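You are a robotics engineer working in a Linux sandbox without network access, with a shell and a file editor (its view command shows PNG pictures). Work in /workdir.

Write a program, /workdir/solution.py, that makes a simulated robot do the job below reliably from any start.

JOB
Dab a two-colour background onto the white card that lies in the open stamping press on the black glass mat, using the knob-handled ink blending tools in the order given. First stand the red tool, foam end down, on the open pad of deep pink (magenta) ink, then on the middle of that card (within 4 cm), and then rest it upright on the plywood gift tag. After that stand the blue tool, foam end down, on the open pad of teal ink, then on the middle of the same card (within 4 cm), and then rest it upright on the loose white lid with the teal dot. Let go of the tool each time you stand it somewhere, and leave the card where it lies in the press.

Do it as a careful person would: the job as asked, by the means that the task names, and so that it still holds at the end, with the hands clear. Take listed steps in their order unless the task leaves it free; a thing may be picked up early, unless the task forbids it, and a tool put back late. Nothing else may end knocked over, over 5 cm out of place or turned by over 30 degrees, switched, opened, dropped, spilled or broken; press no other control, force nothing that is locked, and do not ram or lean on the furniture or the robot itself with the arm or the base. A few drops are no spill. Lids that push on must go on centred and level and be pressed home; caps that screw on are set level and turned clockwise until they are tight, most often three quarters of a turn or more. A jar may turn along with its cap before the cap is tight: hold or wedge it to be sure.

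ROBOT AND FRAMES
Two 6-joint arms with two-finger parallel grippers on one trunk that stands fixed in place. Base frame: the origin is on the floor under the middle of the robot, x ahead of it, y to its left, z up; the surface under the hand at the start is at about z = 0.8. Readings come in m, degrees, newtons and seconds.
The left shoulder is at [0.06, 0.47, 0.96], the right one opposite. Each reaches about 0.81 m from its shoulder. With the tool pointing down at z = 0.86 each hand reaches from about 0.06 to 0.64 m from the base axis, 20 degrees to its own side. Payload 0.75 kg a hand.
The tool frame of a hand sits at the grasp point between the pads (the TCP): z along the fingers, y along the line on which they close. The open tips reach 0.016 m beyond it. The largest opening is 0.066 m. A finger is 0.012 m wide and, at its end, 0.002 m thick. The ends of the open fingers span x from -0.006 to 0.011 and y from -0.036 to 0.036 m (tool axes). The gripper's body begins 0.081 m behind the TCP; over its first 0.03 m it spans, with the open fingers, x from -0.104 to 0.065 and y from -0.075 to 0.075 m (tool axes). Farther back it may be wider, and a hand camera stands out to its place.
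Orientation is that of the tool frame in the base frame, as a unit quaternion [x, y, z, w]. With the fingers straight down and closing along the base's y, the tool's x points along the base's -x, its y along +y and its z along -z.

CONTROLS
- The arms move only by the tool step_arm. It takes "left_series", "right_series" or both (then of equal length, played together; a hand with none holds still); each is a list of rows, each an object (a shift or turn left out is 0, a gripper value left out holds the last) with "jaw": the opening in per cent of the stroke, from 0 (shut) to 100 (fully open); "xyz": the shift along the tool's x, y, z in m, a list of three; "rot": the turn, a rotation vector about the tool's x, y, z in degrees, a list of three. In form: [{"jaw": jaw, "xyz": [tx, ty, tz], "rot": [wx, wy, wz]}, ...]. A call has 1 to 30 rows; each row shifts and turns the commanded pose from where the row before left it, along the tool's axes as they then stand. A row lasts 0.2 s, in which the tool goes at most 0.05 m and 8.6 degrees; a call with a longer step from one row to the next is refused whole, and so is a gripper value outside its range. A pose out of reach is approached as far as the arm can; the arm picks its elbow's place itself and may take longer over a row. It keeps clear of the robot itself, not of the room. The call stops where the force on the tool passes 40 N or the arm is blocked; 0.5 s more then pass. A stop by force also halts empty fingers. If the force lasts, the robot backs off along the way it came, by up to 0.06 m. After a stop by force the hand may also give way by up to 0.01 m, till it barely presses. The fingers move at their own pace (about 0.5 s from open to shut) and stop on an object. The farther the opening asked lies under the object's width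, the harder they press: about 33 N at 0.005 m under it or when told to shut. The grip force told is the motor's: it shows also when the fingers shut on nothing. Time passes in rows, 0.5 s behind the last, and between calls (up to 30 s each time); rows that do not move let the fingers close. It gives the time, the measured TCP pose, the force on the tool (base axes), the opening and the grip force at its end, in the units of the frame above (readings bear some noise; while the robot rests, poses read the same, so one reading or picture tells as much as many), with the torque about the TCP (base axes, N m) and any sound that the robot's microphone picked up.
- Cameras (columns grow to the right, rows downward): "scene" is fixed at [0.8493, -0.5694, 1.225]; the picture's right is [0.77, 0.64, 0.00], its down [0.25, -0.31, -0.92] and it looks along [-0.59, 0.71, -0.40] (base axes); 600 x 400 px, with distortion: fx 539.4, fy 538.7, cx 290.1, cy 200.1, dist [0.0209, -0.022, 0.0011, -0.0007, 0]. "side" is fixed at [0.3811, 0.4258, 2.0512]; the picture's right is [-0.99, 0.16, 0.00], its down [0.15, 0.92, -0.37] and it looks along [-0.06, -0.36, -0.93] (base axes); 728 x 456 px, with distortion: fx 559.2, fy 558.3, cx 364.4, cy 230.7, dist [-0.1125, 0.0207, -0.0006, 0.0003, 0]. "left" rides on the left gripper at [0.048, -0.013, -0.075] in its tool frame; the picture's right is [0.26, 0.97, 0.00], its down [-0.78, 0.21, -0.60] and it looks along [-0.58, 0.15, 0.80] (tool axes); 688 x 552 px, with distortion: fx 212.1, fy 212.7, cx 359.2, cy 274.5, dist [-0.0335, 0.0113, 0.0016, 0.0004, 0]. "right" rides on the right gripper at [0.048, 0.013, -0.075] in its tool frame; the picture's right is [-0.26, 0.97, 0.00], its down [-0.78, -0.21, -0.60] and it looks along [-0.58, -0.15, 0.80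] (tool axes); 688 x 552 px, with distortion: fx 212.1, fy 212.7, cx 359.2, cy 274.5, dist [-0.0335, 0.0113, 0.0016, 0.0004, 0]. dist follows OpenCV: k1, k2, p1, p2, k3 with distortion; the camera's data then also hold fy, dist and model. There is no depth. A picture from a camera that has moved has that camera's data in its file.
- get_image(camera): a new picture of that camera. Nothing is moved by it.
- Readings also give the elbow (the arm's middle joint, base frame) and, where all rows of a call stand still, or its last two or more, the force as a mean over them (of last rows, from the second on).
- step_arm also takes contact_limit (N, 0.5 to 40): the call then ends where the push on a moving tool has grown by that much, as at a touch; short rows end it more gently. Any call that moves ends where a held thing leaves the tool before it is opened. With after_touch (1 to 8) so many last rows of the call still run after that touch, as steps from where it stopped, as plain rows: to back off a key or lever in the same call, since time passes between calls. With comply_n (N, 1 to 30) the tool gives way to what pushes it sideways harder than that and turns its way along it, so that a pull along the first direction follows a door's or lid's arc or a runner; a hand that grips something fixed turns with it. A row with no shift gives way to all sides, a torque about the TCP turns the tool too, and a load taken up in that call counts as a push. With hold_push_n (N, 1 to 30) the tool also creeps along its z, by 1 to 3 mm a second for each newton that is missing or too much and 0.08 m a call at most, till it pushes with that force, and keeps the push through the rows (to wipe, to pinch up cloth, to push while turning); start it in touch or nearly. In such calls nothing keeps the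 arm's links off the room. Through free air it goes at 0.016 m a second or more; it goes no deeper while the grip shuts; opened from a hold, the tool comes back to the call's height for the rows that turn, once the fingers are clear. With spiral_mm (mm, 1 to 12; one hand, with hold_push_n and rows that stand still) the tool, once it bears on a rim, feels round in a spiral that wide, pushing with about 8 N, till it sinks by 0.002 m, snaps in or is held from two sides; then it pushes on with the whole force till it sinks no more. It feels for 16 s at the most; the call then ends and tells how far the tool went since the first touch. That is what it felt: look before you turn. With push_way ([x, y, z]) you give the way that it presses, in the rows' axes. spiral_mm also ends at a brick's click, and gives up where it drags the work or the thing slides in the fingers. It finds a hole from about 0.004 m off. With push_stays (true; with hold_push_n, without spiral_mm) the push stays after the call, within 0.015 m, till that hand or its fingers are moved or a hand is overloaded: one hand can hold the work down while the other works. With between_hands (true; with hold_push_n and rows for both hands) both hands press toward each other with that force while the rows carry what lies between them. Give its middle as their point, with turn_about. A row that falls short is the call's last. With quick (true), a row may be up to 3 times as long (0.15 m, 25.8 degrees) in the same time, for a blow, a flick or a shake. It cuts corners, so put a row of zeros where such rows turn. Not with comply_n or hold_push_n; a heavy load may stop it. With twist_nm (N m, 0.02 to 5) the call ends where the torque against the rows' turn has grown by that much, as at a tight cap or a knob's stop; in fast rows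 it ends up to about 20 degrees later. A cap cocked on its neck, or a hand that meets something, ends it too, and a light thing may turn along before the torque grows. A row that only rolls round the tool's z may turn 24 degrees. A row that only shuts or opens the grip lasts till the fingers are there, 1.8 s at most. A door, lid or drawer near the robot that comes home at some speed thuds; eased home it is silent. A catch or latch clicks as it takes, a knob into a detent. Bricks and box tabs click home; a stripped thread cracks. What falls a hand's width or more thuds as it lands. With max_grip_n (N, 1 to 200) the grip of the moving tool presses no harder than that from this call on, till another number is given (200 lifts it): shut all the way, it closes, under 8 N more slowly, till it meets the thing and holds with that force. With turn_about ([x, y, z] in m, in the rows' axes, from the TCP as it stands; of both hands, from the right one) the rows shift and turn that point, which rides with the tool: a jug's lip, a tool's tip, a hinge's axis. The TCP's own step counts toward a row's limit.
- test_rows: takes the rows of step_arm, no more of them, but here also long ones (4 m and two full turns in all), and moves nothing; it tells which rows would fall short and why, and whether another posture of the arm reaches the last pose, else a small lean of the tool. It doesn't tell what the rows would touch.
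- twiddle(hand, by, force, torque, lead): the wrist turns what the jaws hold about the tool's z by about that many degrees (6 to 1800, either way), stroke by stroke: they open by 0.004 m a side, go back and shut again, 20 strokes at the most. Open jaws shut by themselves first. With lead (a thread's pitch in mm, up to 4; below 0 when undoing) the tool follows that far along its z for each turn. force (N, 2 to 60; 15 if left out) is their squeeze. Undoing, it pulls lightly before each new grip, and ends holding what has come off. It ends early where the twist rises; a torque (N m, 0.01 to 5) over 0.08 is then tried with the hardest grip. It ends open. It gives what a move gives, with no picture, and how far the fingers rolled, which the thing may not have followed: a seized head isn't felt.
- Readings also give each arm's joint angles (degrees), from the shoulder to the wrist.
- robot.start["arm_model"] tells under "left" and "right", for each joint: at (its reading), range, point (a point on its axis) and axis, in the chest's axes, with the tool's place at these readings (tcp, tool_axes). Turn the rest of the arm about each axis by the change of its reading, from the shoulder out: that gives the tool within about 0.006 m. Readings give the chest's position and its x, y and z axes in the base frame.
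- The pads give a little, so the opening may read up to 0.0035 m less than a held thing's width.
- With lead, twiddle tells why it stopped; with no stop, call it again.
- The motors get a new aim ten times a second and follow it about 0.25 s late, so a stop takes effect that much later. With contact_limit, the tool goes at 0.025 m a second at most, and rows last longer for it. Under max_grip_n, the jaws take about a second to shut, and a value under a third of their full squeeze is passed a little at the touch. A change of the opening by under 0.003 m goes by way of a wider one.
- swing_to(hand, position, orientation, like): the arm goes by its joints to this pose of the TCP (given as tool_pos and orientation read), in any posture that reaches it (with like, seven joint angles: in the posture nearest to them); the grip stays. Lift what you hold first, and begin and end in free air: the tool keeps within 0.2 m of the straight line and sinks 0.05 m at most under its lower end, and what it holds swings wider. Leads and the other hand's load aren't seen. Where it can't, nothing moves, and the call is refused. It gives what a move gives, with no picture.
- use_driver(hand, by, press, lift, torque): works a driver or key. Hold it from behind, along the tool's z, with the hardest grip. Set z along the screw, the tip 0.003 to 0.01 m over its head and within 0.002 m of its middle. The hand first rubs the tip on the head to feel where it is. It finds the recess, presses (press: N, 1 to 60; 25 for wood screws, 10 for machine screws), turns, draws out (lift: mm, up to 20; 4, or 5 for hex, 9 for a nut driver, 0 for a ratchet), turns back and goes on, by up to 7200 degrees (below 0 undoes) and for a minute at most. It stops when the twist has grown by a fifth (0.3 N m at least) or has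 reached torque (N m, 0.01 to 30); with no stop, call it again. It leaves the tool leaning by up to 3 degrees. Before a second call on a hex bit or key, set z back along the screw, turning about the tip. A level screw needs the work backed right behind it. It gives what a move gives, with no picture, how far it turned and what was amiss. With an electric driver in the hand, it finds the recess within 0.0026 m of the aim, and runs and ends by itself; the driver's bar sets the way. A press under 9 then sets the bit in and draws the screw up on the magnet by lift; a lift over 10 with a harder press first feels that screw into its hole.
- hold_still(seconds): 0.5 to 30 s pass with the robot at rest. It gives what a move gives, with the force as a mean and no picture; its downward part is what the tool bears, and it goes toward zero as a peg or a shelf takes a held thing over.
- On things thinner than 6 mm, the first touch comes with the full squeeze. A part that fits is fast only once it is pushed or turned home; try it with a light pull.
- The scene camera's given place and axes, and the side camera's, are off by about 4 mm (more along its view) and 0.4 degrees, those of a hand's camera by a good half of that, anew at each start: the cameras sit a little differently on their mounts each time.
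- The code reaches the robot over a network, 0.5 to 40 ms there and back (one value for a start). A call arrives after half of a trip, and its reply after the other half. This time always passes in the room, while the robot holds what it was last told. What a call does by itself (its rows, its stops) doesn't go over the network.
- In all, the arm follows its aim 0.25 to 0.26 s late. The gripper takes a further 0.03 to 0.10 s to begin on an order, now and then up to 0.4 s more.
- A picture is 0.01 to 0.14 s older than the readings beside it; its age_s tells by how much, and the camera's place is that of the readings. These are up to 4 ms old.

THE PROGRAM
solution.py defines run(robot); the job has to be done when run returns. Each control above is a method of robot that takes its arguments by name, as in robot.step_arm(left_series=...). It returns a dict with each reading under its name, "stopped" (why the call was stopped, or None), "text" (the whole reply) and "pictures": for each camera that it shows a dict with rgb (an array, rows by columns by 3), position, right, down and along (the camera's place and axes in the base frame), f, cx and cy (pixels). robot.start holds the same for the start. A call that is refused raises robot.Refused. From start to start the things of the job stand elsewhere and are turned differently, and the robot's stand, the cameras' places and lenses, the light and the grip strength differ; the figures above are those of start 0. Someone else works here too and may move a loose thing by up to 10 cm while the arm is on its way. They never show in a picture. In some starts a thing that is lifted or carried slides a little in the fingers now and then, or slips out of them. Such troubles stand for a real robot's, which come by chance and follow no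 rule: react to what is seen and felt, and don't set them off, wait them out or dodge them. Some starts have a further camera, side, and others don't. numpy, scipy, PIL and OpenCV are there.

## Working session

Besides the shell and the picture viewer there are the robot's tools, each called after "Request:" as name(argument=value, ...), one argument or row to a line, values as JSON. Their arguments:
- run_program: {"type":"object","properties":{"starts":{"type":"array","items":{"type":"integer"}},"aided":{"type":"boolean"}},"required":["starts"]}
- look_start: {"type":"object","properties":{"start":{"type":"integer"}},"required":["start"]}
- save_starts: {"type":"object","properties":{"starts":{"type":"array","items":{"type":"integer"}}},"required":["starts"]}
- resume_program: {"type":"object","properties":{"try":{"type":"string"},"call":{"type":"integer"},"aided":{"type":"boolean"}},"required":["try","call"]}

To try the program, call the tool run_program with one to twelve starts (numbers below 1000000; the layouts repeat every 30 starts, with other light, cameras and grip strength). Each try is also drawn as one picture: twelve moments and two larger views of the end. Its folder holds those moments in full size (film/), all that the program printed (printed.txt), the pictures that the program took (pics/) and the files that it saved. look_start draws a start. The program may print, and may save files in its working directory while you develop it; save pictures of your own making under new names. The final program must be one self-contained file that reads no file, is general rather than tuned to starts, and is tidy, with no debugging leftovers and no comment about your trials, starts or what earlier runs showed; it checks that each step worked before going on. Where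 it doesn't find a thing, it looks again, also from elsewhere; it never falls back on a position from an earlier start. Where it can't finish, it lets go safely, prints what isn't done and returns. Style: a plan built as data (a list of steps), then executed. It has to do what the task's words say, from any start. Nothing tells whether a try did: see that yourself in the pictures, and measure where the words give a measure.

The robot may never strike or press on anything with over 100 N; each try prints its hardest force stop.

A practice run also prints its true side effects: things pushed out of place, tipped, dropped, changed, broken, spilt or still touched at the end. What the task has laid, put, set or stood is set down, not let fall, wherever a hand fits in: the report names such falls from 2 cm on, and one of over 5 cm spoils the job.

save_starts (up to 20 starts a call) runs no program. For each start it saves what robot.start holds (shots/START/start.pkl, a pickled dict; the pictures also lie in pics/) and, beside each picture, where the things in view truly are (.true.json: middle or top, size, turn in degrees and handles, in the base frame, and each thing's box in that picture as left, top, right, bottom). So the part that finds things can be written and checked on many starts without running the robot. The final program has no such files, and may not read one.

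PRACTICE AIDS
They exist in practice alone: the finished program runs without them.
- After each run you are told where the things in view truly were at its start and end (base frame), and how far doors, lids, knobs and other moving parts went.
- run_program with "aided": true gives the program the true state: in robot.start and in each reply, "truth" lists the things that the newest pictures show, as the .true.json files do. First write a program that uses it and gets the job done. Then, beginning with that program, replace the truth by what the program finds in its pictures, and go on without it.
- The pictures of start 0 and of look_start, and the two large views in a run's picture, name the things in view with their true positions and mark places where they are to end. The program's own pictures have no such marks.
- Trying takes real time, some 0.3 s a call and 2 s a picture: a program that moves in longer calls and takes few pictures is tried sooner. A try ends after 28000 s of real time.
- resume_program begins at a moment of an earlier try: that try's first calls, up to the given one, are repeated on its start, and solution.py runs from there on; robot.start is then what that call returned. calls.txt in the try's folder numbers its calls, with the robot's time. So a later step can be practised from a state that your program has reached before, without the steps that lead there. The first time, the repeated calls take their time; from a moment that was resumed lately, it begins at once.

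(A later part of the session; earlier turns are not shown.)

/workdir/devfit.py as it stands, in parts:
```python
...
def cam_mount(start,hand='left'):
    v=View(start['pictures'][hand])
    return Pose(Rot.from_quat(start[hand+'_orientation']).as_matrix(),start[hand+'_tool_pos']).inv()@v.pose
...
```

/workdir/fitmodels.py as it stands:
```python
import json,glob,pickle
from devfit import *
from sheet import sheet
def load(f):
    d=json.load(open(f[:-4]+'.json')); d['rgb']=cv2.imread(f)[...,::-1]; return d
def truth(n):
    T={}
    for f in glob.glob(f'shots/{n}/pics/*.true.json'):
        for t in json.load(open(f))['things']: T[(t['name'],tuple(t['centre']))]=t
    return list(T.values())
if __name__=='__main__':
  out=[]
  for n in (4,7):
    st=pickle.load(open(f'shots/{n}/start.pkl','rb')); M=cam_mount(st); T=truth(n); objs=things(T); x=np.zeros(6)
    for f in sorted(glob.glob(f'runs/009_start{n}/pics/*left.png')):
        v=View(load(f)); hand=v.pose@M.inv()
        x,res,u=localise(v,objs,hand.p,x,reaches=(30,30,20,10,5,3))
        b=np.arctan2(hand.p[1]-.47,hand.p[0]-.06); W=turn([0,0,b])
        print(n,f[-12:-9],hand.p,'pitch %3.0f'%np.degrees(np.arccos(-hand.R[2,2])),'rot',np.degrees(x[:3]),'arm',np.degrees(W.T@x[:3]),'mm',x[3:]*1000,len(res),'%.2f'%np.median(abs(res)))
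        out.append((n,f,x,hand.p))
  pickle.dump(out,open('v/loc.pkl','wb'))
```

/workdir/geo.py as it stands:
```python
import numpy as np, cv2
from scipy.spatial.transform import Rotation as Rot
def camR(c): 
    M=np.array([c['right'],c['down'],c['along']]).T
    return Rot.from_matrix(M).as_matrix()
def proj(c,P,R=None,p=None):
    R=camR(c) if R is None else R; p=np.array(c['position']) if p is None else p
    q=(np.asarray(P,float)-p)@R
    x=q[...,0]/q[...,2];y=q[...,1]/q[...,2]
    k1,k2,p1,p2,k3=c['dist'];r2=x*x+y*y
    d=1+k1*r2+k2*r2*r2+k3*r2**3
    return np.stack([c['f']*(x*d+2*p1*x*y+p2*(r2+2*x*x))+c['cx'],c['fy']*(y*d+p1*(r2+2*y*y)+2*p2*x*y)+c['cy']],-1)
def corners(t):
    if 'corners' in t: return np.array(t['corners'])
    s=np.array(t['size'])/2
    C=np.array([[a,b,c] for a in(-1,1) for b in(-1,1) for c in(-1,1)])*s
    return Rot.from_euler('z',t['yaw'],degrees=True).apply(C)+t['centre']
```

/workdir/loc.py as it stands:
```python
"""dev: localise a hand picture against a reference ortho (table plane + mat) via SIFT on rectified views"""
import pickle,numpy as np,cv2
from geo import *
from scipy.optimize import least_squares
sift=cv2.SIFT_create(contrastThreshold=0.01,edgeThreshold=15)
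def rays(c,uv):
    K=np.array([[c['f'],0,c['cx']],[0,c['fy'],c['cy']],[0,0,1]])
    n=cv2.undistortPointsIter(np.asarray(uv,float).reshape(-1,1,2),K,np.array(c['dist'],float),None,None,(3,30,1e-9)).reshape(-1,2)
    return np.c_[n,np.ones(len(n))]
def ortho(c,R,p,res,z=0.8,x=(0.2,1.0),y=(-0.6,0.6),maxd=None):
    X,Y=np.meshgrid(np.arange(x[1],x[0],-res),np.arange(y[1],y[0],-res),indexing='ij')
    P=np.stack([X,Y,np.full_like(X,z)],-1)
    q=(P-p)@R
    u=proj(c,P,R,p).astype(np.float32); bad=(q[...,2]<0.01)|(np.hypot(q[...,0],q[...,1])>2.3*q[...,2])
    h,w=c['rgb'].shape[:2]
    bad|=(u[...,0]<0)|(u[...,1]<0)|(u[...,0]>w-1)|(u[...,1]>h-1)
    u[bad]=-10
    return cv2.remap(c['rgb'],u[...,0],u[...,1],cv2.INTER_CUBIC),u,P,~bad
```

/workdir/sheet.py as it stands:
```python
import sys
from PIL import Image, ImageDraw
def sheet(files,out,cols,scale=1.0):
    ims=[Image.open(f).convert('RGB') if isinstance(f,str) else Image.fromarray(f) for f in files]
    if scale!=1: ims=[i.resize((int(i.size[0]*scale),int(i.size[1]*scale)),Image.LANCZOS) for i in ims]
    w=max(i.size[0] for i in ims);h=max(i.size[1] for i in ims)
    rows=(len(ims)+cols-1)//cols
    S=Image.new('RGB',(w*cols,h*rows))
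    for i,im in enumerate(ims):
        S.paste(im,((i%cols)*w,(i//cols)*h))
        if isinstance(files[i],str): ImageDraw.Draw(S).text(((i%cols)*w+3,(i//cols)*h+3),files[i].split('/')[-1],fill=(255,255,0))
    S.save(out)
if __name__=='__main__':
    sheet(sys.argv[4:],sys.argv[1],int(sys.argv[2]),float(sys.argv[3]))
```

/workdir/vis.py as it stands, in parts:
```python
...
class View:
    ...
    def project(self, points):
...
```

View /workdir/v/a.png

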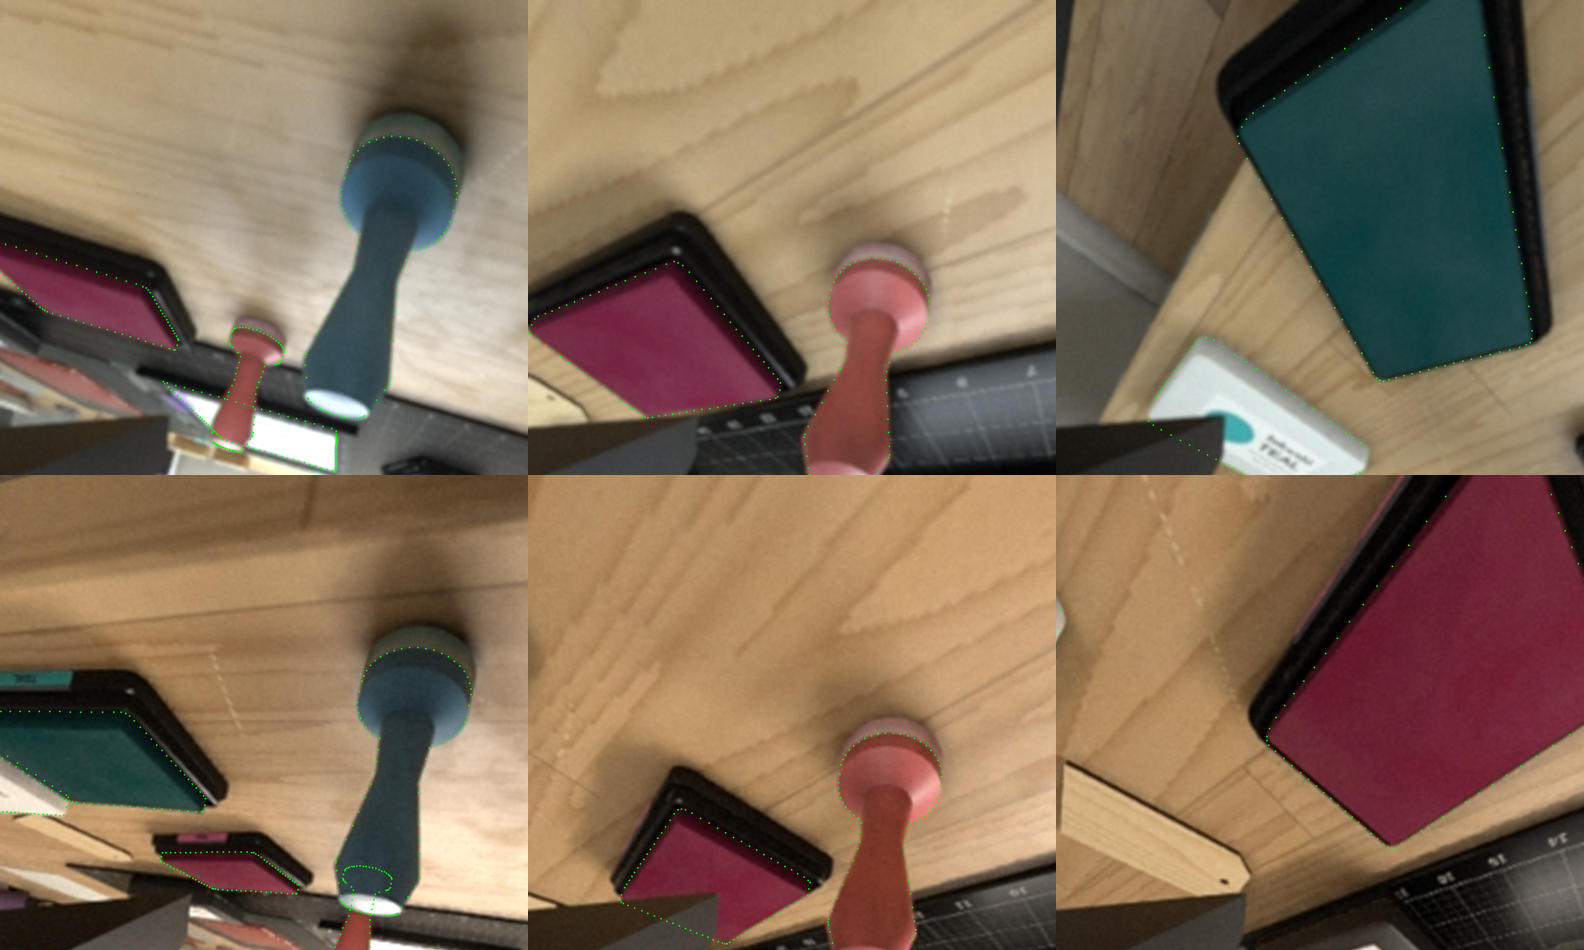

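View /workdir/v/b.png

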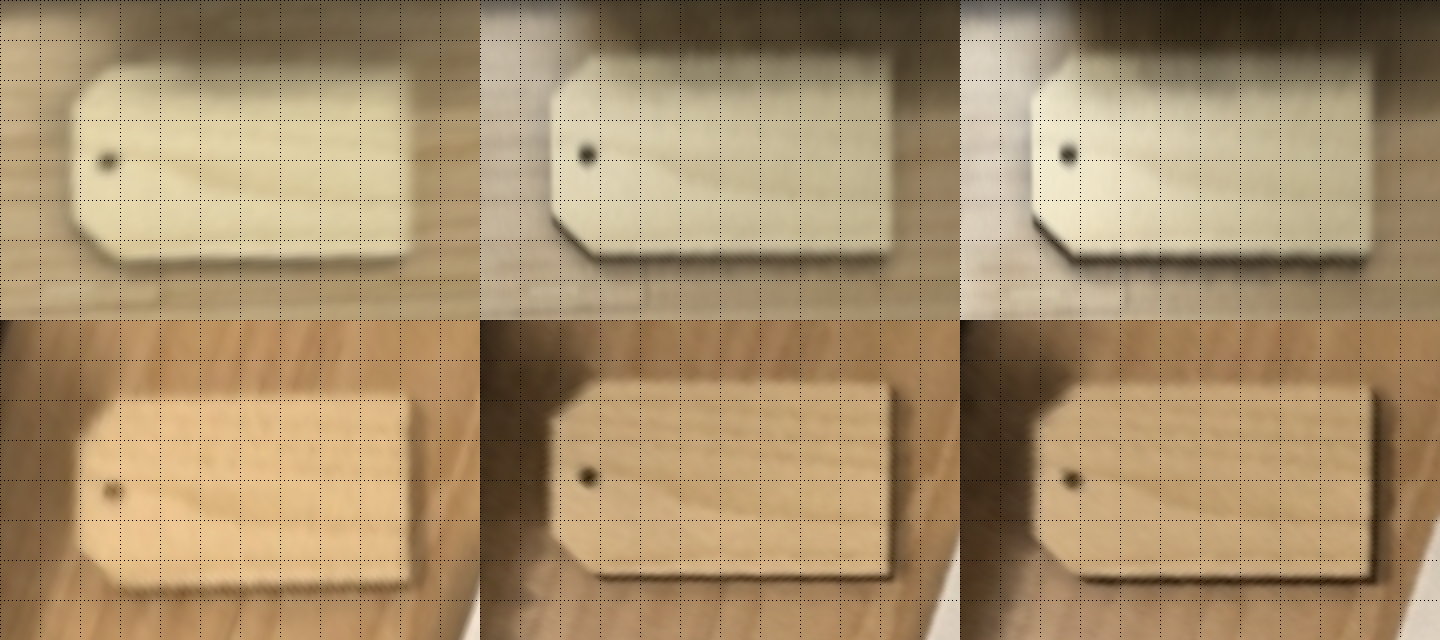

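```bash
cd /workdir
mkdir -p src old && mv boxerr.py cstat.py geo.py loc.py survey.py survey2.py mot.py body.py mock.py old/
cat > src/1_geo.py <<'E'
import cv2
import numpy as np
from scipy.spatial.transform import Rotation

UP = np.array([0.0, 0.0, 1.0])
DEG = np.pi / 180


def turn(vector):
    return cv2.Rodrigues(np.asarray(vector, float))[0]


def turn_vector(matrix):
    return Rotation.from_matrix(matrix).as_rotvec()


class Pose:
    def __init__(self, R, p):
        self.R, self.p = np.array(R, float), np.array(p, float)

    def __matmul__(self, other):
        return Pose(self.R @ other.R, self.R @ other.p + self.p)

    def __call__(self, points):
        return np.asarray(points, float) @ self.R.T + self.p

    def inv(self):
        return Pose(self.R.T, -self.R.T @ self.p)

    def nudged(self, twist):
        return Pose(turn(twist[:3]) @ self.R, self.p + twist[3:])


def level(position, yaw=0.0):
    return Pose(turn(yaw * UP), position)


E
cat > src/3_arm.py <<'E'
class Halted(Exception):
    """A move ended before its last row."""


class Arm:
    """An arm whose hand stays in the upright plane through its shoulder.

    A stance is (x, y, z, pitch, spin): the tool point, the fingers' outward lean from straight down and the
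    turn about the fingers. Joints are (waist, lift, elbow, wrist, spin). Friction makes each joint stop short of
    its aim, so the shortfall is learnt for both ways of turning and added to the aims.
    """
    JOINT_STEP = np.array([6, 4, 5, 6, 14]) * DEG
    STILL = 0.08 * DEG

    def __init__(self, robot, name):
        self.robot, self.name = robot, name
        model = robot.start["arm_model"][name]
        points = np.vstack([model["point"], model["tcp"]])
        self.shoulder = points[1] + robot.start["chest position"]
        self.links = np.linalg.norm(points[[3, 5, 7]] - points[[1, 3, 5]], axis=1)
        self.lag = np.array([[-0.2, -0.6, -0.5, -0.4, -0.3], [0.2, 1.3, 0.5, 0.4, 0.3]]) * DEG
        self.note(robot.start)
        self.aim = self.joints(self.stance)
        self.command = self.read

    def note(self, reply):
        self.read = Pose(Rotation.from_quat(reply[self.name + "_orientation"]).as_matrix(), reply[self.name + "_tool_pos"])
        self.width = reply[self.name + "_width"]
        local = turn(-self.bearing(self.read.p) * UP) @ self.read.R
        self.stance = np.r_[self.read.p, np.arctan2(local[0, 2], -local[2, 2]), np.arctan2(local[1, 0], local[1, 1])]

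    def bearing(self, point):
        return np.arctan2(point[1] - self.shoulder[1], point[0] - self.shoulder[0])

    def pose(self, stance):
        return Pose(turn(self.bearing(stance) * UP) @ turn([0, np.pi - stance[3], 0]) @ turn(stance[4] * UP), stance[:3])

    def joints(self, stance):
        upper, fore, hand = self.links
        x, y, z = stance[:3] - self.shoulder
        out, up = np.hypot(x, y) - hand * np.sin(stance[3]), z + hand * np.cos(stance[3])
        elbow = np.arccos(np.clip((out ** 2 + up ** 2 - upper ** 2 - fore ** 2) / (2 * upper * fore), -1, 1))
        lift = np.arctan2(up, out) + np.arctan2(fore * np.sin(elbow), upper + fore * np.cos(elbow))
        return np.array([np.arctan2(y, x), lift, elbow, lift - elbow - stance[3] + np.pi / 2, stance[4]])

    def stance_of(self, joints):
        slopes = np.cumsum(joints[1:4] * [1, -1, -1])
        out, up = self.links @ np.cos(slopes), self.links @ np.sin(slopes)
        return np.r_[self.shoulder + [out * np.cos(joints[0]), out * np.sin(joints[0]), up], slopes[2] + np.pi / 2, joints[4]]

    def send(self, rows, **options):
        for first in range(0, len(rows), 30):
            reply = self.robot.step_arm(**{self.name + "_series": rows[first:first + 30]}, **options)
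            self.note(reply)
            if reply["stopped"]:
                raise Halted(reply["stopped"])

    def swing(self, stance):
        """Goes to a stance by an absolute order, which also makes the commanded pose known."""
        self.aim, self.command = self.joints(stance), self.pose(stance)
        self.note(self.robot.swing_to(hand=self.name, position=self.command.p.tolist(),
                                      orientation=Rotation.from_matrix(self.command.R).as_quat().tolist()))

    def route(self, stances, pace):
        """Joint angles, one set a row, along straight lines through the stances."""
        corners = [self.stance, *stances]
        line = np.vstack([np.linspace(a, b, 30, endpoint=False) for a, b in zip(corners, corners[1:])] + [corners[-1]])
        joints = np.array([self.joints(stance) for stance in line])
        effort = np.maximum(np.linalg.norm(np.diff(line[:, :3], axis=0), axis=1) / pace,
                            (abs(np.diff(joints, axis=0)) / self.JOINT_STEP).max(1))
        clock = np.r_[0, np.cumsum(effort + 1e-9)]
        steps = np.r_[0.25, 0.6, np.ones(int(clock[-1])), 0.6, 0.25]
        ticks = np.cumsum(steps) / steps.sum() * clock[-1]
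        return np.array([np.interp(ticks, clock, angles) for angles in joints.T]).T

    def go(self, *stances, pace=0.025, learn=True):
        rows, at, way = [], self.joints(self.stance), np.zeros(5, int)
        begin = at.copy()
        for wanted in self.route(stances, pace):
            moves = (abs(wanted - at) > self.STILL) | (np.sign(wanted - at) == way)
            way = np.where(moves, np.sign(wanted - at), way).astype(int)
            at = np.where(moves, wanted, at)
            aim = np.where(moves, wanted + self.lag[(way > 0) * 1, range(5)], self.aim)
            leap = self.command.inv() @ self.pose(self.stance_of(aim))
            parts = int(max(np.linalg.norm(leap.p) / 0.045, np.linalg.norm(turn_vector(leap.R)) / (8 * DEG))) + 1
            for part in np.linspace(self.aim, aim, parts + 1)[1:]:
                pose = self.pose(self.stance_of(part))
                step = self.command.inv() @ pose
                rows.append({"xyz": step.p.tolist(), "rot": (turn_vector(step.R) / DEG).tolist()})
                self.aim, self.command = part, pose
        self.send(rows)
        end = self.joints(self.stance)
        for joint in np.flatnonzero((way != 0) & learn):
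            self.lag[int(way[joint] > 0), joint] = self.aim[joint] - end[joint]
        self.way = way

    def jaws(self, *openings):
        self.send([{"jaw": opening} for opening in openings])


E
cat > test_arm.py <<'E'
def run(robot):
    LOG=open('trace.txt','w'); np.set_printoptions(suppress=True,precision=1,linewidth=200)
    last={}
    class P:
        start=robot.start
        def __getattr__(s,k):
            def f(**a):
                r=getattr(robot,k)(**a)
                if 't' in r: last['r']=r
                return r
            return f
    L,R=Arm(P(),'left'),Arm(P(),'right')
    def S(d,b,z,p,s=0): return np.array([.06+d*np.cos(b*DEG),.47+d*np.sin(b*DEG),z,p*DEG,s*DEG])
    def rep(tag,g):
        r=last['r']
        print(tag,'t',r['t'],'err',(L.stance-g)[:3]*1000,(L.stance-g)[3:]/DEG,'q',L.joints(L.stance)/DEG,'roll',r['left_joint angles'][4],'way',getattr(L,'way',0),'lag',np.round((L.aim-L.joints(L.stance))/DEG,2).tolist(),r['stopped'],file=LOG,flush=True)
    def go(*g,**k):
        try: L.go(*g,**k)
        except Halted as e: print('HALT',e,file=LOG)
        rep('go',g[-1])
    R.swing(np.array([.25,-.5,1.1,0,0]))
    g=S(.45,-45,1.04,0); L.swing(g); rep('swing',g)
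    L.send([{}]); rep('zero',g)
    go(S(.45,-45,1.0,20)); go(S(.45,-45,1.0,20)); go(S(.45,-45,.98,20)); go(S(.45,-45,.97,20),pace=.005); go(S(.45,-45,1.02,20))
    L.jaws(33,33); robot.get_image(camera='left'); L.jaws(66,66); robot.get_image(camera='left'); L.jaws(100,100)
    go(S(.38,-50,.98,50,5)); go(S(.42,-50,.97,50,5)); robot.get_image(camera='left')
    go(S(.68,-25,.98,50,5)); go(S(.68,-25,.95,50,5)); go(S(.68,-25,.94,50,5),pace=.005); go(S(.685,-25.3,.94,50,5)); go(S(.685,-25.3,.94,50,5)); go(S(.64,-25,.98,50,5))
    go(S(.68,-25,.95,65,-5)); robot.get_image(camera='scene'); robot.get_image(camera='left')
    go(S(.70,-60,.96,65,-5)); go(S(.775,-60,.93,65,-5)); go(S(.775,-60,.90,65,-5)); robot.get_image(camera='scene'); robot.get_image(camera='side')
    go(S(.70,-60,.96,65,-5)); robot.get_image(camera='left');  robot.get_image(camera='side'); L.send([{}]*15); robot.get_image(camera='left')
    go(S(.5,-60,1.0,65,-5)); go(S(.5,-45,1.0,25,0))
    g=L.stance.copy()
    try: L.send([dict(xyz=(L.command.R.T@[0,0,.01]).tolist())]*6,contact_limit=1)
    except Halted as e: print('HALT',e,file=LOG)
    rep('lim',g); L.send([{}]); rep('zero',g)
    L.swing(g); rep('swing',g); go(S(.5,-45,.98,25,0)); go(S(.5,-45,.96,25,0)); go(S(.5,-45,1.0,25,0))
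E
cat src/1_geo.py src/3_arm.py test_arm.py > solution.py
cat > mock.py <<'E'
import pickle,runpy,sys,os,numpy as np
from scipy.spatial.transform import Rotation as Rot
class Mock:
    class Refused(Exception): pass
    def __init__(s,n): s.start=pickle.load(open(f'/workdir/shots/{n}/start.pkl','rb')); s.r=dict(s.start)
    def step_arm(s,left_series=None,right_series=None,**k):
        s.r=dict(s.r)
        for h,rows in(('left',left_series),('right',right_series)):
            p=np.array(s.r[h+'_tool_pos']);R=Rot.from_quat(s.r[h+'_orientation'])
            for r in rows or []:
                assert np.linalg.norm(r.get('xyz',0))<=.05 and np.linalg.norm(r.get('rot',0))<=8.6
                p=p+R.apply(r.get('xyz',[0,0,0]));R=R*Rot.from_rotvec(r.get('rot',[0,0,0]),degrees=True)
            s.r[h+'_tool_pos']=p.tolist();s.r[h+'_orientation']=R.as_quat().tolist()
        return s.r
    def get_image(s,camera): return dict(pictures={})
    def swing_to(s,hand,position,orientation,**k):
        s.r=dict(s.r); s.r[hand+'_tool_pos']=position; s.r[hand+'_orientation']=orientation; return s.r
os.makedirs('/tmp/mock',exist_ok=True); os.chdir('/tmp/mock')
for n in sys.argv[1:]: runpy.run_path('/workdir/solution.py')['run'](Mock(int(n))); print(n,'ok')
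E
python mock.py 0 && cut -c1-150 /tmp/mock/trace.txt | head -30
```

```text
0 ok
swing t 0.0 err [0. 0. 0.] [ 0. -0.] q [-45.   60.5  58.   92.6  -0. ] roll 0.0 way 0 lag [0.0, 0.0, 0.0, 0.0, 0.0] None
zero t 0.0 err [0. 0. 0.] [ 0. -0.] q [-45.   60.5  58.   92.6  -0. ] roll 0.0 way 0 lag [0.0, 0.0, 0.0, 0.0, 0.0] None
go t 0.0 err [-2.4  0.2  7.5] [1.2 0. ] q [-45.2  74.4  86.1  57.1   0. ] roll 0.0 way [ 0  1  1 -1  0] lag [0.0, 0.0, 0.0, 0.0, -0.0] None
go t 0.0 err [ 2.   0.2 -2. ] [-0.5  0. ] q [-44.8  72.5  85.1  57.9   0. ] roll 0.0 way [ 1 -1 -1  1  0] lag [0.0, 0.0, 0.0, 0.0, -0.0] None
go t 0.0 err [-1.1 -1.1 -0. ] [0. 0.] q [-45.2  72.2  88.3  53.8   0. ] roll 0.0 way [-1 -1  1 -1  0] lag [0.0, 0.0, 0.0, 0.0, -0.0] None
go t 0.0 err [0. 0. 0.] [0. 0.] q [-45.   71.6  89.6  52.    0. ] roll 0.0 way [ 1 -1  1 -1  0] lag [0.0, 0.0, 0.0, 0.0, -0.0] None
go t 0.0 err [ 0.  0. -0.] [0. 0.] q [-45.   73.8  82.6  61.2   0. ] roll 0.0 way [ 0  1 -1  1  0] lag [-0.0, 0.0, 0.0, 0.0, -0.0] None
go t 0.0 err [-0.  0. -0.] [-0.   0.3] q [-50.   95.4 126.8   8.6   5.3] roll 0.0 way [-1  1  1 -1  1] lag [0.0, 0.0, -0.0, 0.0, 0.0] None
go t 0.0 err [ 0.  0. -0.] [-0.  -0.3] q [-50.   86.6 120.5   6.2   4.7] roll 0.0 way [ 0 -1 -1 -1 -1] lag [0.0, 0.0, -0.0, 0.0, 0.0] None
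go t 0.0 err [ 0. -0.  0.] [ 0. -0.] q [-25.   40.8  50.7  30.1   5. ] roll 0.0 way [ 1 -1 -1  1  1] lag [0.0, 0.0, 0.0, 0.0, 0.0] None
go t 0.0 err [-0. -0.  0.] [-0. -0.] q [-25.   39.3  53.8  25.5   5. ] roll 0.0 way [ 0 -1  1 -1  0] lag [0.0, -0.0, -0.0, 0.0, 0.0] None
go t 0.0 err [-0. -0. -0.] [-0. -0.] q [-25.   38.7  54.7  24.    5. ] roll 0.0 way [ 0 -1  1 -1  0] lag [0.0, -0.0, -0.0, 0.0, 0.0] None
go t 0.0 err [-0.  0. -0.] [-0. -0.] q [-25.3  37.6  52.7  24.9   5. ] roll 0.0 way [-1 -1 -1  1  0] lag [0.0, -0.0, -0.0, 0.0, 0.0] None
go t 0.0 err [-0.  0. -0.] [-0. -0.] q [-25.3  37.6  52.7  24.9   5. ] roll 0.0 way [0 0 0 0 0] lag [0.0, -0.0, -0.0, 0.0, 0.0] None
go t 0.0 err [ 0. -0.  0.] [ 0. -0.] q [-25.   49.4  65.6  23.8   5. ] roll 0.0 way [ 1  1  1 -1  0] lag [0.0, -0.0, -0.0, 0.0, 0.0] None
go t 0.0 err [0. 0. 0.] [ 0. -0.] q [-25.   41.7  67.2  -0.5  -5. ] roll 0.0 way [ 0 -1 -1 -1 -1] lag [0.0, 0.0, -0.0, 0.0, 0.0] None
go t 0.0 err [ 0. -0.  0.] [-0.  0.] q [-60.   38.7  59.6   4.1  -5. ] roll 0.0 way [-1 -1 -1  1  0] lag [0.0, 0.0, 0.0, -0.0, 0.0] None
go t 0.0 err [0. 0. 0.] [0. 0.] q [-60.   15.2  20.1  20.1  -5. ] roll 0.0 way [ 0 -1 -1  1  0] lag [0.0, 0.0, 0.0, -0.0, -0.0] None
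go t 0.0 err [0. 0. 0.] [0. 0.] q [-60.   13.3  22.2  16.2  -5. ] roll 0.0 way [ 0 -1  1 -1  0] lag [0.0, 0.0, 0.0, -0.0, -0.0] None
go t 0.0 err [-0.  0. -0.] [-0.  0.] q [-60.   38.7  59.6   4.1  -5. ] roll 0.0 way [ 0  1  1 -1  0] lag [0.0, 0.0, 0.0, -0.0, 0.0] None
go t 0.0 err [-0. -0. -0.] [0. 0.] q [-60.   76.1 111.2 -10.1  -5. ] roll 0.0 way [ 0  1  1 -1  0] lag [0.0, 0.0, 0.0, -0.0, 0.0] None
go t 0.0 err [-0.  0. -0.] [ 0. -0.] q [-45.   66.6  78.   53.5  -0. ] roll 0.0 way [ 1 -1 -1  1  1] lag [0.0, 0.0, 0.0, 0.0, 0.0] None
lim t 0.0 err [ 0.  0. 60.] [0. 0.] q [-45.   67.8  68.2  64.6  -0. ] roll 0.0 way [ 1 -1 -1  1  1] lag [0.0, -1.22, 9.84, -11.06, 0.0] None
zero t 0.0 err [ 0.  0. 60.] [0. 0.] q [-45.   67.8  68.2  64.6  -0. ] roll 0.0 way [ 1 -1 -1  1  1] lag [0.0, -1.22, 9.84, -11.06, 0.0] None
swing t 0.0 err [0. 0. 0.] [ 0. -0.] q [-45.   66.6  78.   53.5  -0. ] roll 0.0 way [ 1 -1 -1  1  1] lag [0.0, -0.0, -0.0, 0.0, 0.0] None
go t 0.0 err [-0.  0. -0.] [-0. -0.] q [-45.   65.7  80.7  50.   -0. ] roll 0.0 way [ 0 -1  1 -1  0] lag [0.0, 0.0, -0.0, 0.0, 0.0] None
go t 0.0 err [-0. -0. -0.] [-0. -0.] q [-45.   64.6  83.1  46.5  -0. ] roll 0.0 way [ 0 -1  1 -1  0] lag [0.0, 0.0, -0.0, 0.0, 0.0] None
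go t 0.0 err [-0.  0.  0.] [-0. -0.] q [-45.   66.6  78.   53.5  -0. ] roll 0.0 way [ 0  1 -1  1  0] lag [0.0, -0.0, 0.0, 0.0, 0.0] None
```

Request:
run_program(
  starts=[0],
  aided=true,
)

```text
start 0: the program ran to its end; ended at 63 s after 43 calls; force stops 0; side effects: none; picture: runs/010_start0/film.png
truly, at the start (base frame, m): ink blending tool middle [0.433, 0.147, 0.835], turned 112.0 degrees; pink ink pad middle [0.392, 0.031, 0.809], turned -28.0 degrees; card panel middle [0.667, 0.134, 0.81], its own corners [[0.596, 0.187, 0.81], [0.598, 0.078, 0.81], [0.739, 0.081, 0.81], [0.737, 0.19, 0.81]], 100% lying open; plywood gift tag middle [0.422, -0.164, 0.801], turned 147.0 degrees; ink blending tool middle [0.284, 0.142, 0.835], turned 135.0 degrees; teal ink pad middle [0.277, 0.029, 0.809], turned -172.0 degrees; teal ink pad lid middle [0.3, -0.13, 0.806], turned -90.0 degrees; grey ink pad lid middle [0.529, -0.122, 0.82], turned 2.0 degrees; grey ink pad middle [0.529, -0.122, 0.814], turned 2.0 degrees; lilac ink pad middle [0.659, 0.296, 0.814], turned -105.0 degrees; masking tape strip middle [0.642, 0.026, 0.813], turned -90.0 degrees; background stamp middle [0.67, -0.113, 0.817], turned -89.0 degrees; stamping press lid middle [0.699, -0.096, 0.812], turned to 181.0 degrees (shut 0.0, open 181.0); foam pad middle [0.699, -0.105, 0.807], its own corners [[0.586, -0.027, 0.807], [0.594, -0.193, 0.806], [0.812, -0.182, 0.807], [0.804, -0.017, 0.807]], 100% lying open; stamping press middle [0.698, 0.11, 0.812], turned -90.0 degrees; scrap paper sheet middle [0.698, 0.112, 0.809], its own corners [[0.589, 0.194, 0.809], [0.59, 0.029, 0.809], [0.807, 0.03, 0.809], [0.806, 0.196, 0.809]], 100% lying open
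truly, at the end (base frame, m): ink blending tool middle [0.433, 0.147, 0.835], turned 112.0 degrees; pink ink pad middle [0.392, 0.031, 0.809], turned -28.0 degrees; card panel middle [0.667, 0.134, 0.81], its own corners [[0.596, 0.187, 0.81], [0.598, 0.078, 0.81], [0.739, 0.081, 0.81], [0.737, 0.19, 0.81]], 100% lying open; plywood gift tag middle [0.422, -0.164, 0.801], turned 147.0 degrees; ink blending tool middle [0.284, 0.142, 0.835], turned 135.0 degrees; teal ink pad middle [0.277, 0.029, 0.809], turned -172.0 degrees; teal ink pad lid middle [0.3, -0.13, 0.806], turned -90.0 degrees; masking tape strip middle [0.642, 0.026, 0.813], turned -90.0 degrees; grey ink pad lid middle [0.529, -0.122, 0.82], turned 2.0 degrees; grey ink pad middle [0.529, -0.122, 0.814], turned 2.0 degrees; scrap paper sheet middle [0.698, 0.112, 0.809], its own corners [[0.589, 0.194, 0.809], [0.59, 0.029, 0.809], [0.807, 0.03, 0.809], [0.806, 0.196, 0.809]], 100% lying open; stamping press middle [0.698, 0.11, 0.812], turned -90.0 degrees; glass craft mat middle [0.708, 0.056, 0.802], turned -90.0 degrees; lilac ink pad middle [0.659, 0.296, 0.814], turned -105.0 degrees; background stamp middle [0.67, -0.113, 0.817], turned -89.0 degrees; cleaning cloth middle [0.405, -0.724, 0.803], its own corners [[0.296, -0.627, 0.803], [0.305, -0.822, 0.803], [0.502, -0.814, 0.806], [0.493, -0.62, 0.803]], 100% lying open
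truly, parts that move: stamping press lid turns from 0 (shut) to 181 (open) degrees: 181 at the start, 181 to 181 on the way, 181 at the end
```

```bash
cd /workdir && cat runs/010_start0/trace.txt; ls runs/010_start0/pics/*.png; python sheet.py v/a.png 3 0.75 $(ls runs/010_start0/pics/*.png | grep -v 000_ | sed -n '1,2p;4p;6,7p;9p')
```

```text
swing t 3.1 err [-0.3  3.1 -5.6] [-0.9 -0.4] q [-44.7  60.4  58.9  92.5  -0.4] roll 0.0 way 0 lag [-0.25, 0.13, -0.88, 0.09, 0.43] None
zero t 3.8 err [ 0.   2.5 -5.5] [-0.8 -0.2] q [-44.8  60.4  58.8  92.3  -0.2] roll 0.0 way 0 lag [-0.23, 0.16, -0.82, 0.21, 0.2] None
go t 6.2 err [-1.  -0.1 -8.7] [-1.4  0.3] q [-45.1  72.1  85.6  57.8   0.3] roll 0.0 way [-1  1  1 -1  1] lag [-0.1, 2.34, 0.48, -0.76, -0.03] None
go t 7.5 err [ 0.3  1.4 -0.3] [ 0.2 -0.3] q [-44.8  73.3  86.   57.1  -0.3] roll -0.1 way [ 1  1  0 -1 -1] lag [0.05, 2.1, 0.09, -0.39, -0.0] None
go t 8.8 err [-1.2  1.3 -8.1] [-0.8 -0.1] q [-45.   71.6  89.   53.4  -0.1] roll -0.3 way [-1 -1  1 -1  1] lag [-0.11, -0.04, -0.2, 0.01, 0.08] None
go t 10.1 err [-0.3 -0.5 -0.8] [-0.5  0.2] q [-45.1  71.3  89.2  52.6   0.2] roll -0.1 way [ 0  0  1 -1  1] lag [-0.03, 0.27, 0.19, -0.53, -0.1] None
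go t 11.8 err [-2.6  1.6 -2.2] [-0.7  0. ] q [-45.1  73.9  83.   61.6   0. ] roll 0.0 way [ 0  1 -1  1 -1] lag [-0.01, 2.01, -0.89, 0.01, -0.04] None
go t 18.5 err [-0.6  0.2  3.5] [ 0.7 -0.4] q [-50.   96.1 127.    8.3   4.6] roll 1.3 way [-1  1  1 -1  1] lag [-0.06, 1.39, -0.01, -0.23, 0.31] None
go t 20.3 err [-2.5 -0.7  0.2] [0.  0.1] q [-50.3  86.9 120.7   6.1   5.1] roll 0.4 way [ 0 -1 -1 -1  1] lag [0.21, -0.26, -1.1, -0.21, 0.25] None
go t 24.6 err [ 0.  -1.6 -5.8] [-0.2  0.5] q [-25.1  40.3  50.8  29.7   5.5] roll -0.2 way [ 1 -1 -1  1  0] lag [0.17, 0.24, -1.23, 0.44, -0.18] None
go t 25.9 err [-1.   1.1 -2.1] [-0.2  0.2] q [-24.9  39.4  54.3  25.3   5.2] roll -0.3 way [ 1 -1  1 -1 -1] lag [0.12, 0.13, -0.52, -0.0, -0.2] None
go t 27.4 err [ 0.7  0.4 -0.3] [-0.3 -0.1] q [-24.9  38.5  54.2  24.6   4.9] roll -0.3 way [ 0 -1  1 -1 -1] lag [0.12, 0.35, -0.01, -0.59, -0.14] None
go t 28.8 err [1.1 1.4 0.9] [-0.  -0.2] q [-25.1  37.5  52.4  25.1   4.8] roll 0.2 way [-1 -1 -1  1  0] lag [-0.21, 0.39, -0.98, 0.22, 0.04] None
go t 30.1 err [ 0.3 -0.9 -1.4] [ 0.  -0.1] q [-25.4  37.3  52.5  24.8   4.9] roll 0.3 way [-1  0  1 -1  1] lag [-0.16, 0.58, 0.12, -0.47, 0.34] None
go t 32.0 err [  1.3  -0.6 -15.3] [-0.9  0.3] q [-25.   47.9  65.7  23.2   5.3] roll 0.3 way [ 1  1  1 -1  1] lag [0.13, 2.85, 0.04, 0.11, 0.06] None
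go t 33.9 err [-0.2 -0.5 -0.4] [-0.4 -0.1] q [-25.   41.7  67.    0.1  -5.1] roll 0.7 way [ 0 -1 -1 -1 -1] lag [0.17, 0.43, -0.75, -0.44, -0.01] None
go t 38.6 err [-0.9  0.8 -1.4] [-0.4  0. ] q [-60.   38.8  59.7   4.5  -5. ] roll -0.6 way [-1 -1 -1  1  1] lag [-0.13, 0.33, -0.94, -0.13, 0.04] None
go t 41.3 err [-0.5 -0.5 -1. ] [-0.2 -0.1] q [-60.   14.9  19.7  20.4  -5.1] roll -0.3 way [ 0 -1 -1  1  0] lag [-0.11, 0.6, -0.49, -0.47, 0.16] None
go t 42.8 err [-0.6 -1.2  0.6] [0.2 0. ] q [-60.1  13.1  21.7  16.2  -5. ] roll 0.1 way [ 0 -1  1 -1  1] lag [-0.07, 0.85, 0.54, -0.51, 0.01] None
go t 45.8 err [-0.4  0.6 -3.8] [-0.2  0.1] q [-60.   38.5  59.9   3.9  -4.9] roll -1.8 way [ 1  1  1 -1  0] lag [0.13, 3.02, 0.22, -0.28, -0.02] None
go t 52.7 err [0.9 2.  7.9] [ 0.4 -0.1] q [-59.8  77.1 111.   -9.3  -5.1] roll 1.6 way [ 0  1  1 -1 -1] lag [-0.08, 1.96, 0.37, -1.06, 0.08] None
go t 56.0 err [-1.1  0.1  4.4] [ 1.1 -0. ] q [-45.1  67.5  78.8  52.6  -0. ] roll -0.1 way [ 1 -1 -1  1  1] lag [0.21, -0.06, -1.24, 0.49, 0.04] None
HALT stopped in row 2 (left hand): the force on the tool changed by as much as was asked; the commanded pose now lies on the row's line, as far along as the tool got
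lim t 57.2 err [1.  0.3 6.6] [-0.4  0.2] q [-45.   67.4  77.2  54.4   0.1] roll 0.0 way [ 1 -1 -1  1  1] lag [0.1, 0.03, 0.3, -1.38, -0.13] stopped in row 2 (left hand): the force on the tool changed by as much as was asked; the commanded pose now lies on the row's line, as far along as the tool got
zero t 57.9 err [1.1 0.2 6.7] [-0.3  0.2] q [-45.   67.4  77.4  54.2   0.2] roll 0.0 way [ 1 -1 -1  1  1] lag [0.1, -0.04, 0.17, -1.16, -0.16] None
swing t 58.7 err [ 0.2  0.8 -1.8] [-0.3  0.2] q [-45.   67.3  78.9  52.6   0.1] roll 0.0 way [ 1 -1 -1  1  1] lag [-0.08, 0.13, -0.1, -0.04, -0.18] None
go t 60.0 err [ 0.4 -0.3 -2.8] [0.4 0.2] q [-45.   65.6  81.3  49.    0.2] roll 0.0 way [ 0 -1  1 -1 -1] lag [-0.09, -0.01, -0.21, -0.05, -0.13] None
go t 61.3 err [-0.3  0.4 -0.4] [-0.1  0.2] q [-45.   64.6  83.1  46.6   0.2] roll 0.0 way [ 0 -1  1 -1 -1] lag [-0.09, 0.01, -0.22, -0.17, -0.29] None
go t 63.0 err [ 0.1 -0.2 -0.4] [-0.2 -0.3] q [-45.   66.4  77.8  53.8  -0.3] roll 0.0 way [ 0  1 -1  1 -1] lag [-0.07, 2.15, -0.97, 0.18, 0.02] None
runs/010_start0/pics/000_left.png
runs/010_start0/pics/000_right.png
runs/010_start0/pics/000_scene.png
runs/010_start0/pics/000_side.png
runs/010_start0/pics/012_left.png
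runs/010_start0/pics/014_left.png
runs/010_start0/pics/019_left.png
runs/010_start0/pics/029_scene.png
runs/010_start0/pics/030_left.png
runs/010_start0/pics/035_scene.png
runs/010_start0/pics/036_side.png
runs/010_start0/pics/038_left.png
runs/010_start0/pics/039_side.png
runs/010_start0/pics/042_left.png
```

View /workdir/v/a.png

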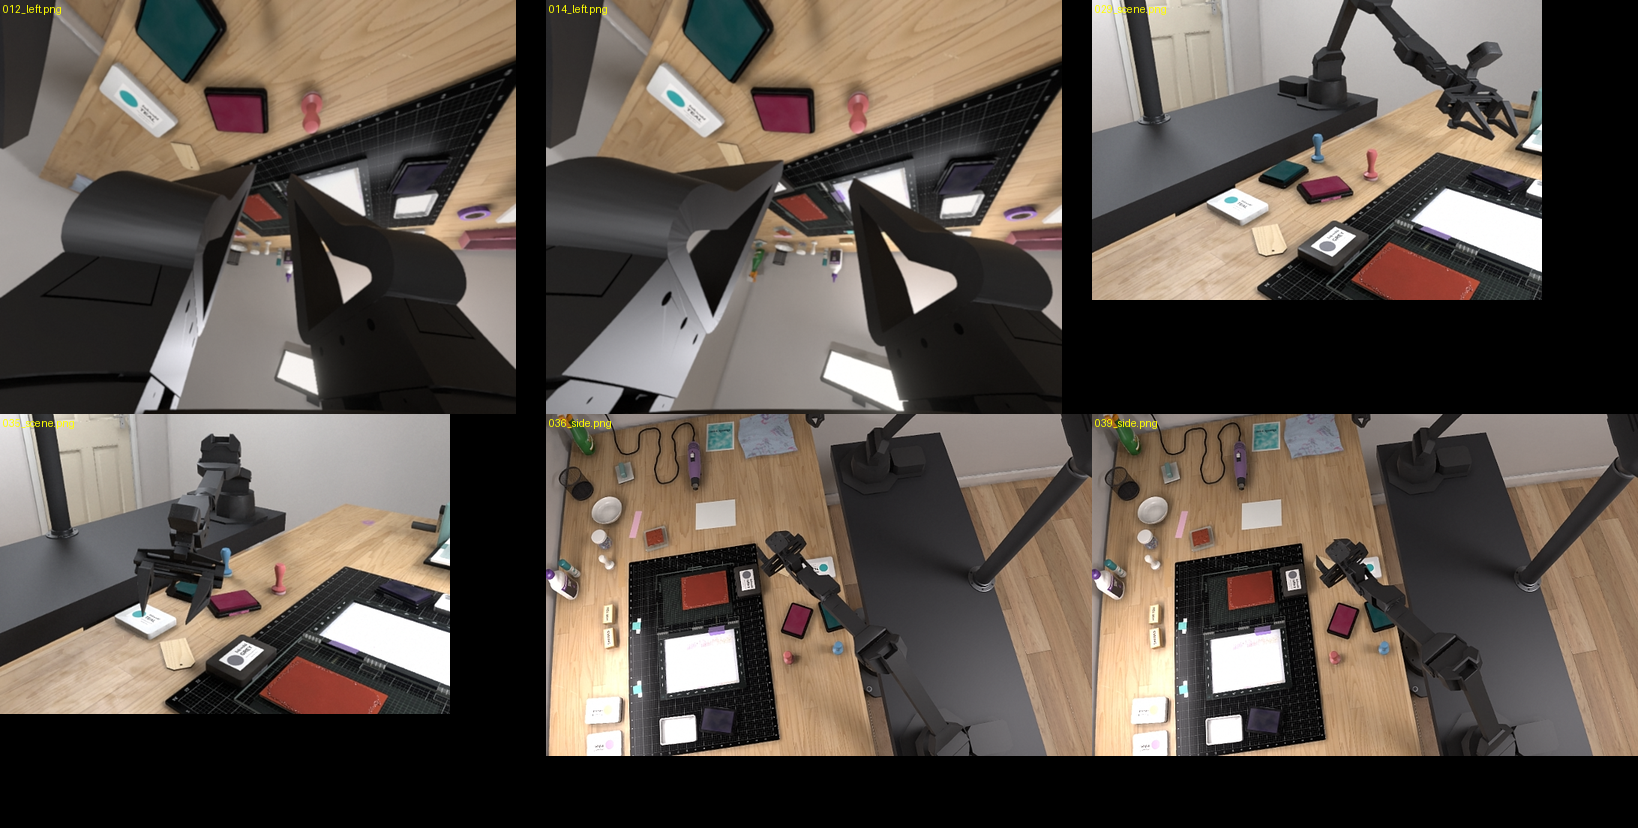

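```bash
cd /workdir && python - <<'E'
import cv2,numpy as np
from sheet import sheet
ims=[]
for n in ('012','014','019'):
    im=cv2.imread(f'runs/010_start0/pics/{n}_left.png')[150:480,:,::-1]
    im=(255*(im/255.)**.6).astype(np.uint8); im=cv2.resize(im,None,fx=1.5,fy=1.5,interpolation=cv2.INTER_CUBIC)
    for x in range(0,688,50): im[::3,int(x*1.5)]=(0,255,0); cv2.putText(im,str(x),(int(x*1.5)+2,10),0,.4,(255,255,0))
    for y in range(150,480,50): im[int((y-150)*1.5),::3]=(0,255,0); cv2.putText(im,str(y),(2,int((y-150)*1.5)+22),0,.4,(255,255,0))
    ims.append(im)
sheet(ims,'v/a.png',1)
E
```

```text
(no output)
```

View /workdir/v/a.png

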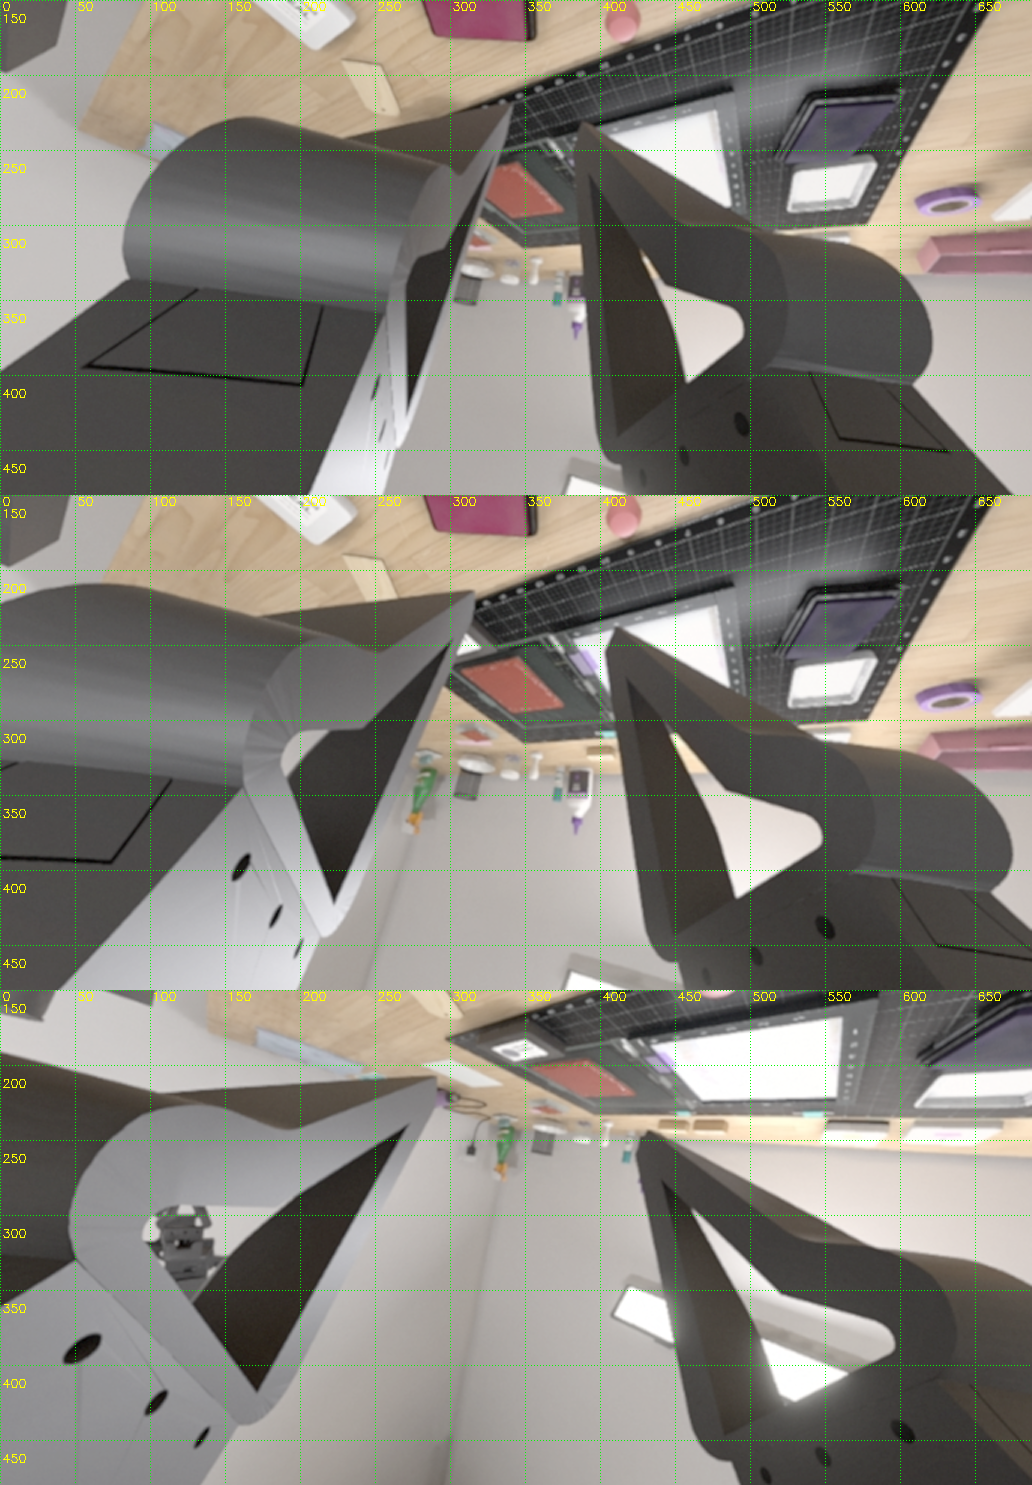

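```bash
cd /workdir && cat > /tmp/f.py <<'E'
import sys; sys.path.insert(0,'/workdir')
from fitmodels import *
st=pickle.load(open('shots/0/start.pkl','rb')); M=cam_mount(st); print(M.p)
v=View(st['pictures']['left']); v.pose=M
W=[.0218,.0436,.066]
F=dict(A=[(342,217),(315,213),(290,207),(388,230),(409,238),(431,244)],A2=[(341,228),(316,225),(291,219),(382,246),(403,254),(425,260)],
B=[(266,447),(218,444),(165,439),(405,457),(441,460),(476,462)],K=[(228,241),(175,231),(105,218),(490,302),(520,308),(556,316)],
T=[(165,226),(70,206),None,(580,313),(620,328),(660,335)],O=[(80,290),None,None,(622,360),(676,380),None],C=[(258,359),(162,345),(51,329),(503,392),(568,398),(628,410)])
for k,U in F.items():
    def f(x): return np.concatenate([v.project(np.array([x[0],(-1 if i<3 else 1)*(W[i%3]/2+x[1]),x[2]]))-u for i,u in enumerate(U) if u])
    s=least_squares(f,[0,.005,-.01],x_scale=.01); print(k,s.x*1000,np.round(s.fun))
FINGER=np.array([[(6,0,16),(6,3,16),(-4,0,16),(-16,0,-45),(12,18,-22)]])
E
python /tmp/f.py
```

```text
[ 0.05 -0.01 -0.08]
A [ 9.61  0.72 16.81] [-2.  2.  1.  0.  1.  0.  1.  1.  1. -1.  0. -2.]
A2 [ 3.91 -0.31 13.89] [-2.  6. -0.  3. -0.  3.  1. -2.  2. -5.  1. -6.]
B [-21.19   7.94 -59.19] [-1. -0.  0. -1.  2. -0.  1.  1.  1.  1.  0.  1.]
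K [ 16.05  27.93 -29.86] [-6.  1. -1.  1. 16.  3.  9.  0.  9.  1.  2. -1.]
T [ 28.82  26.31 -47.03] [-3. -1.  3.  0. -2.  3.  0. -2.  3. -0.]
O [ 25.95  28.5  -56.79] [  2. -10.   1.  13.  -3.   3.]
C [ 21.06   8.06 -60.25] [ 0. -1.  3. -0.  1.  1. 10.  1.  1.  3. -5. -1.]
```

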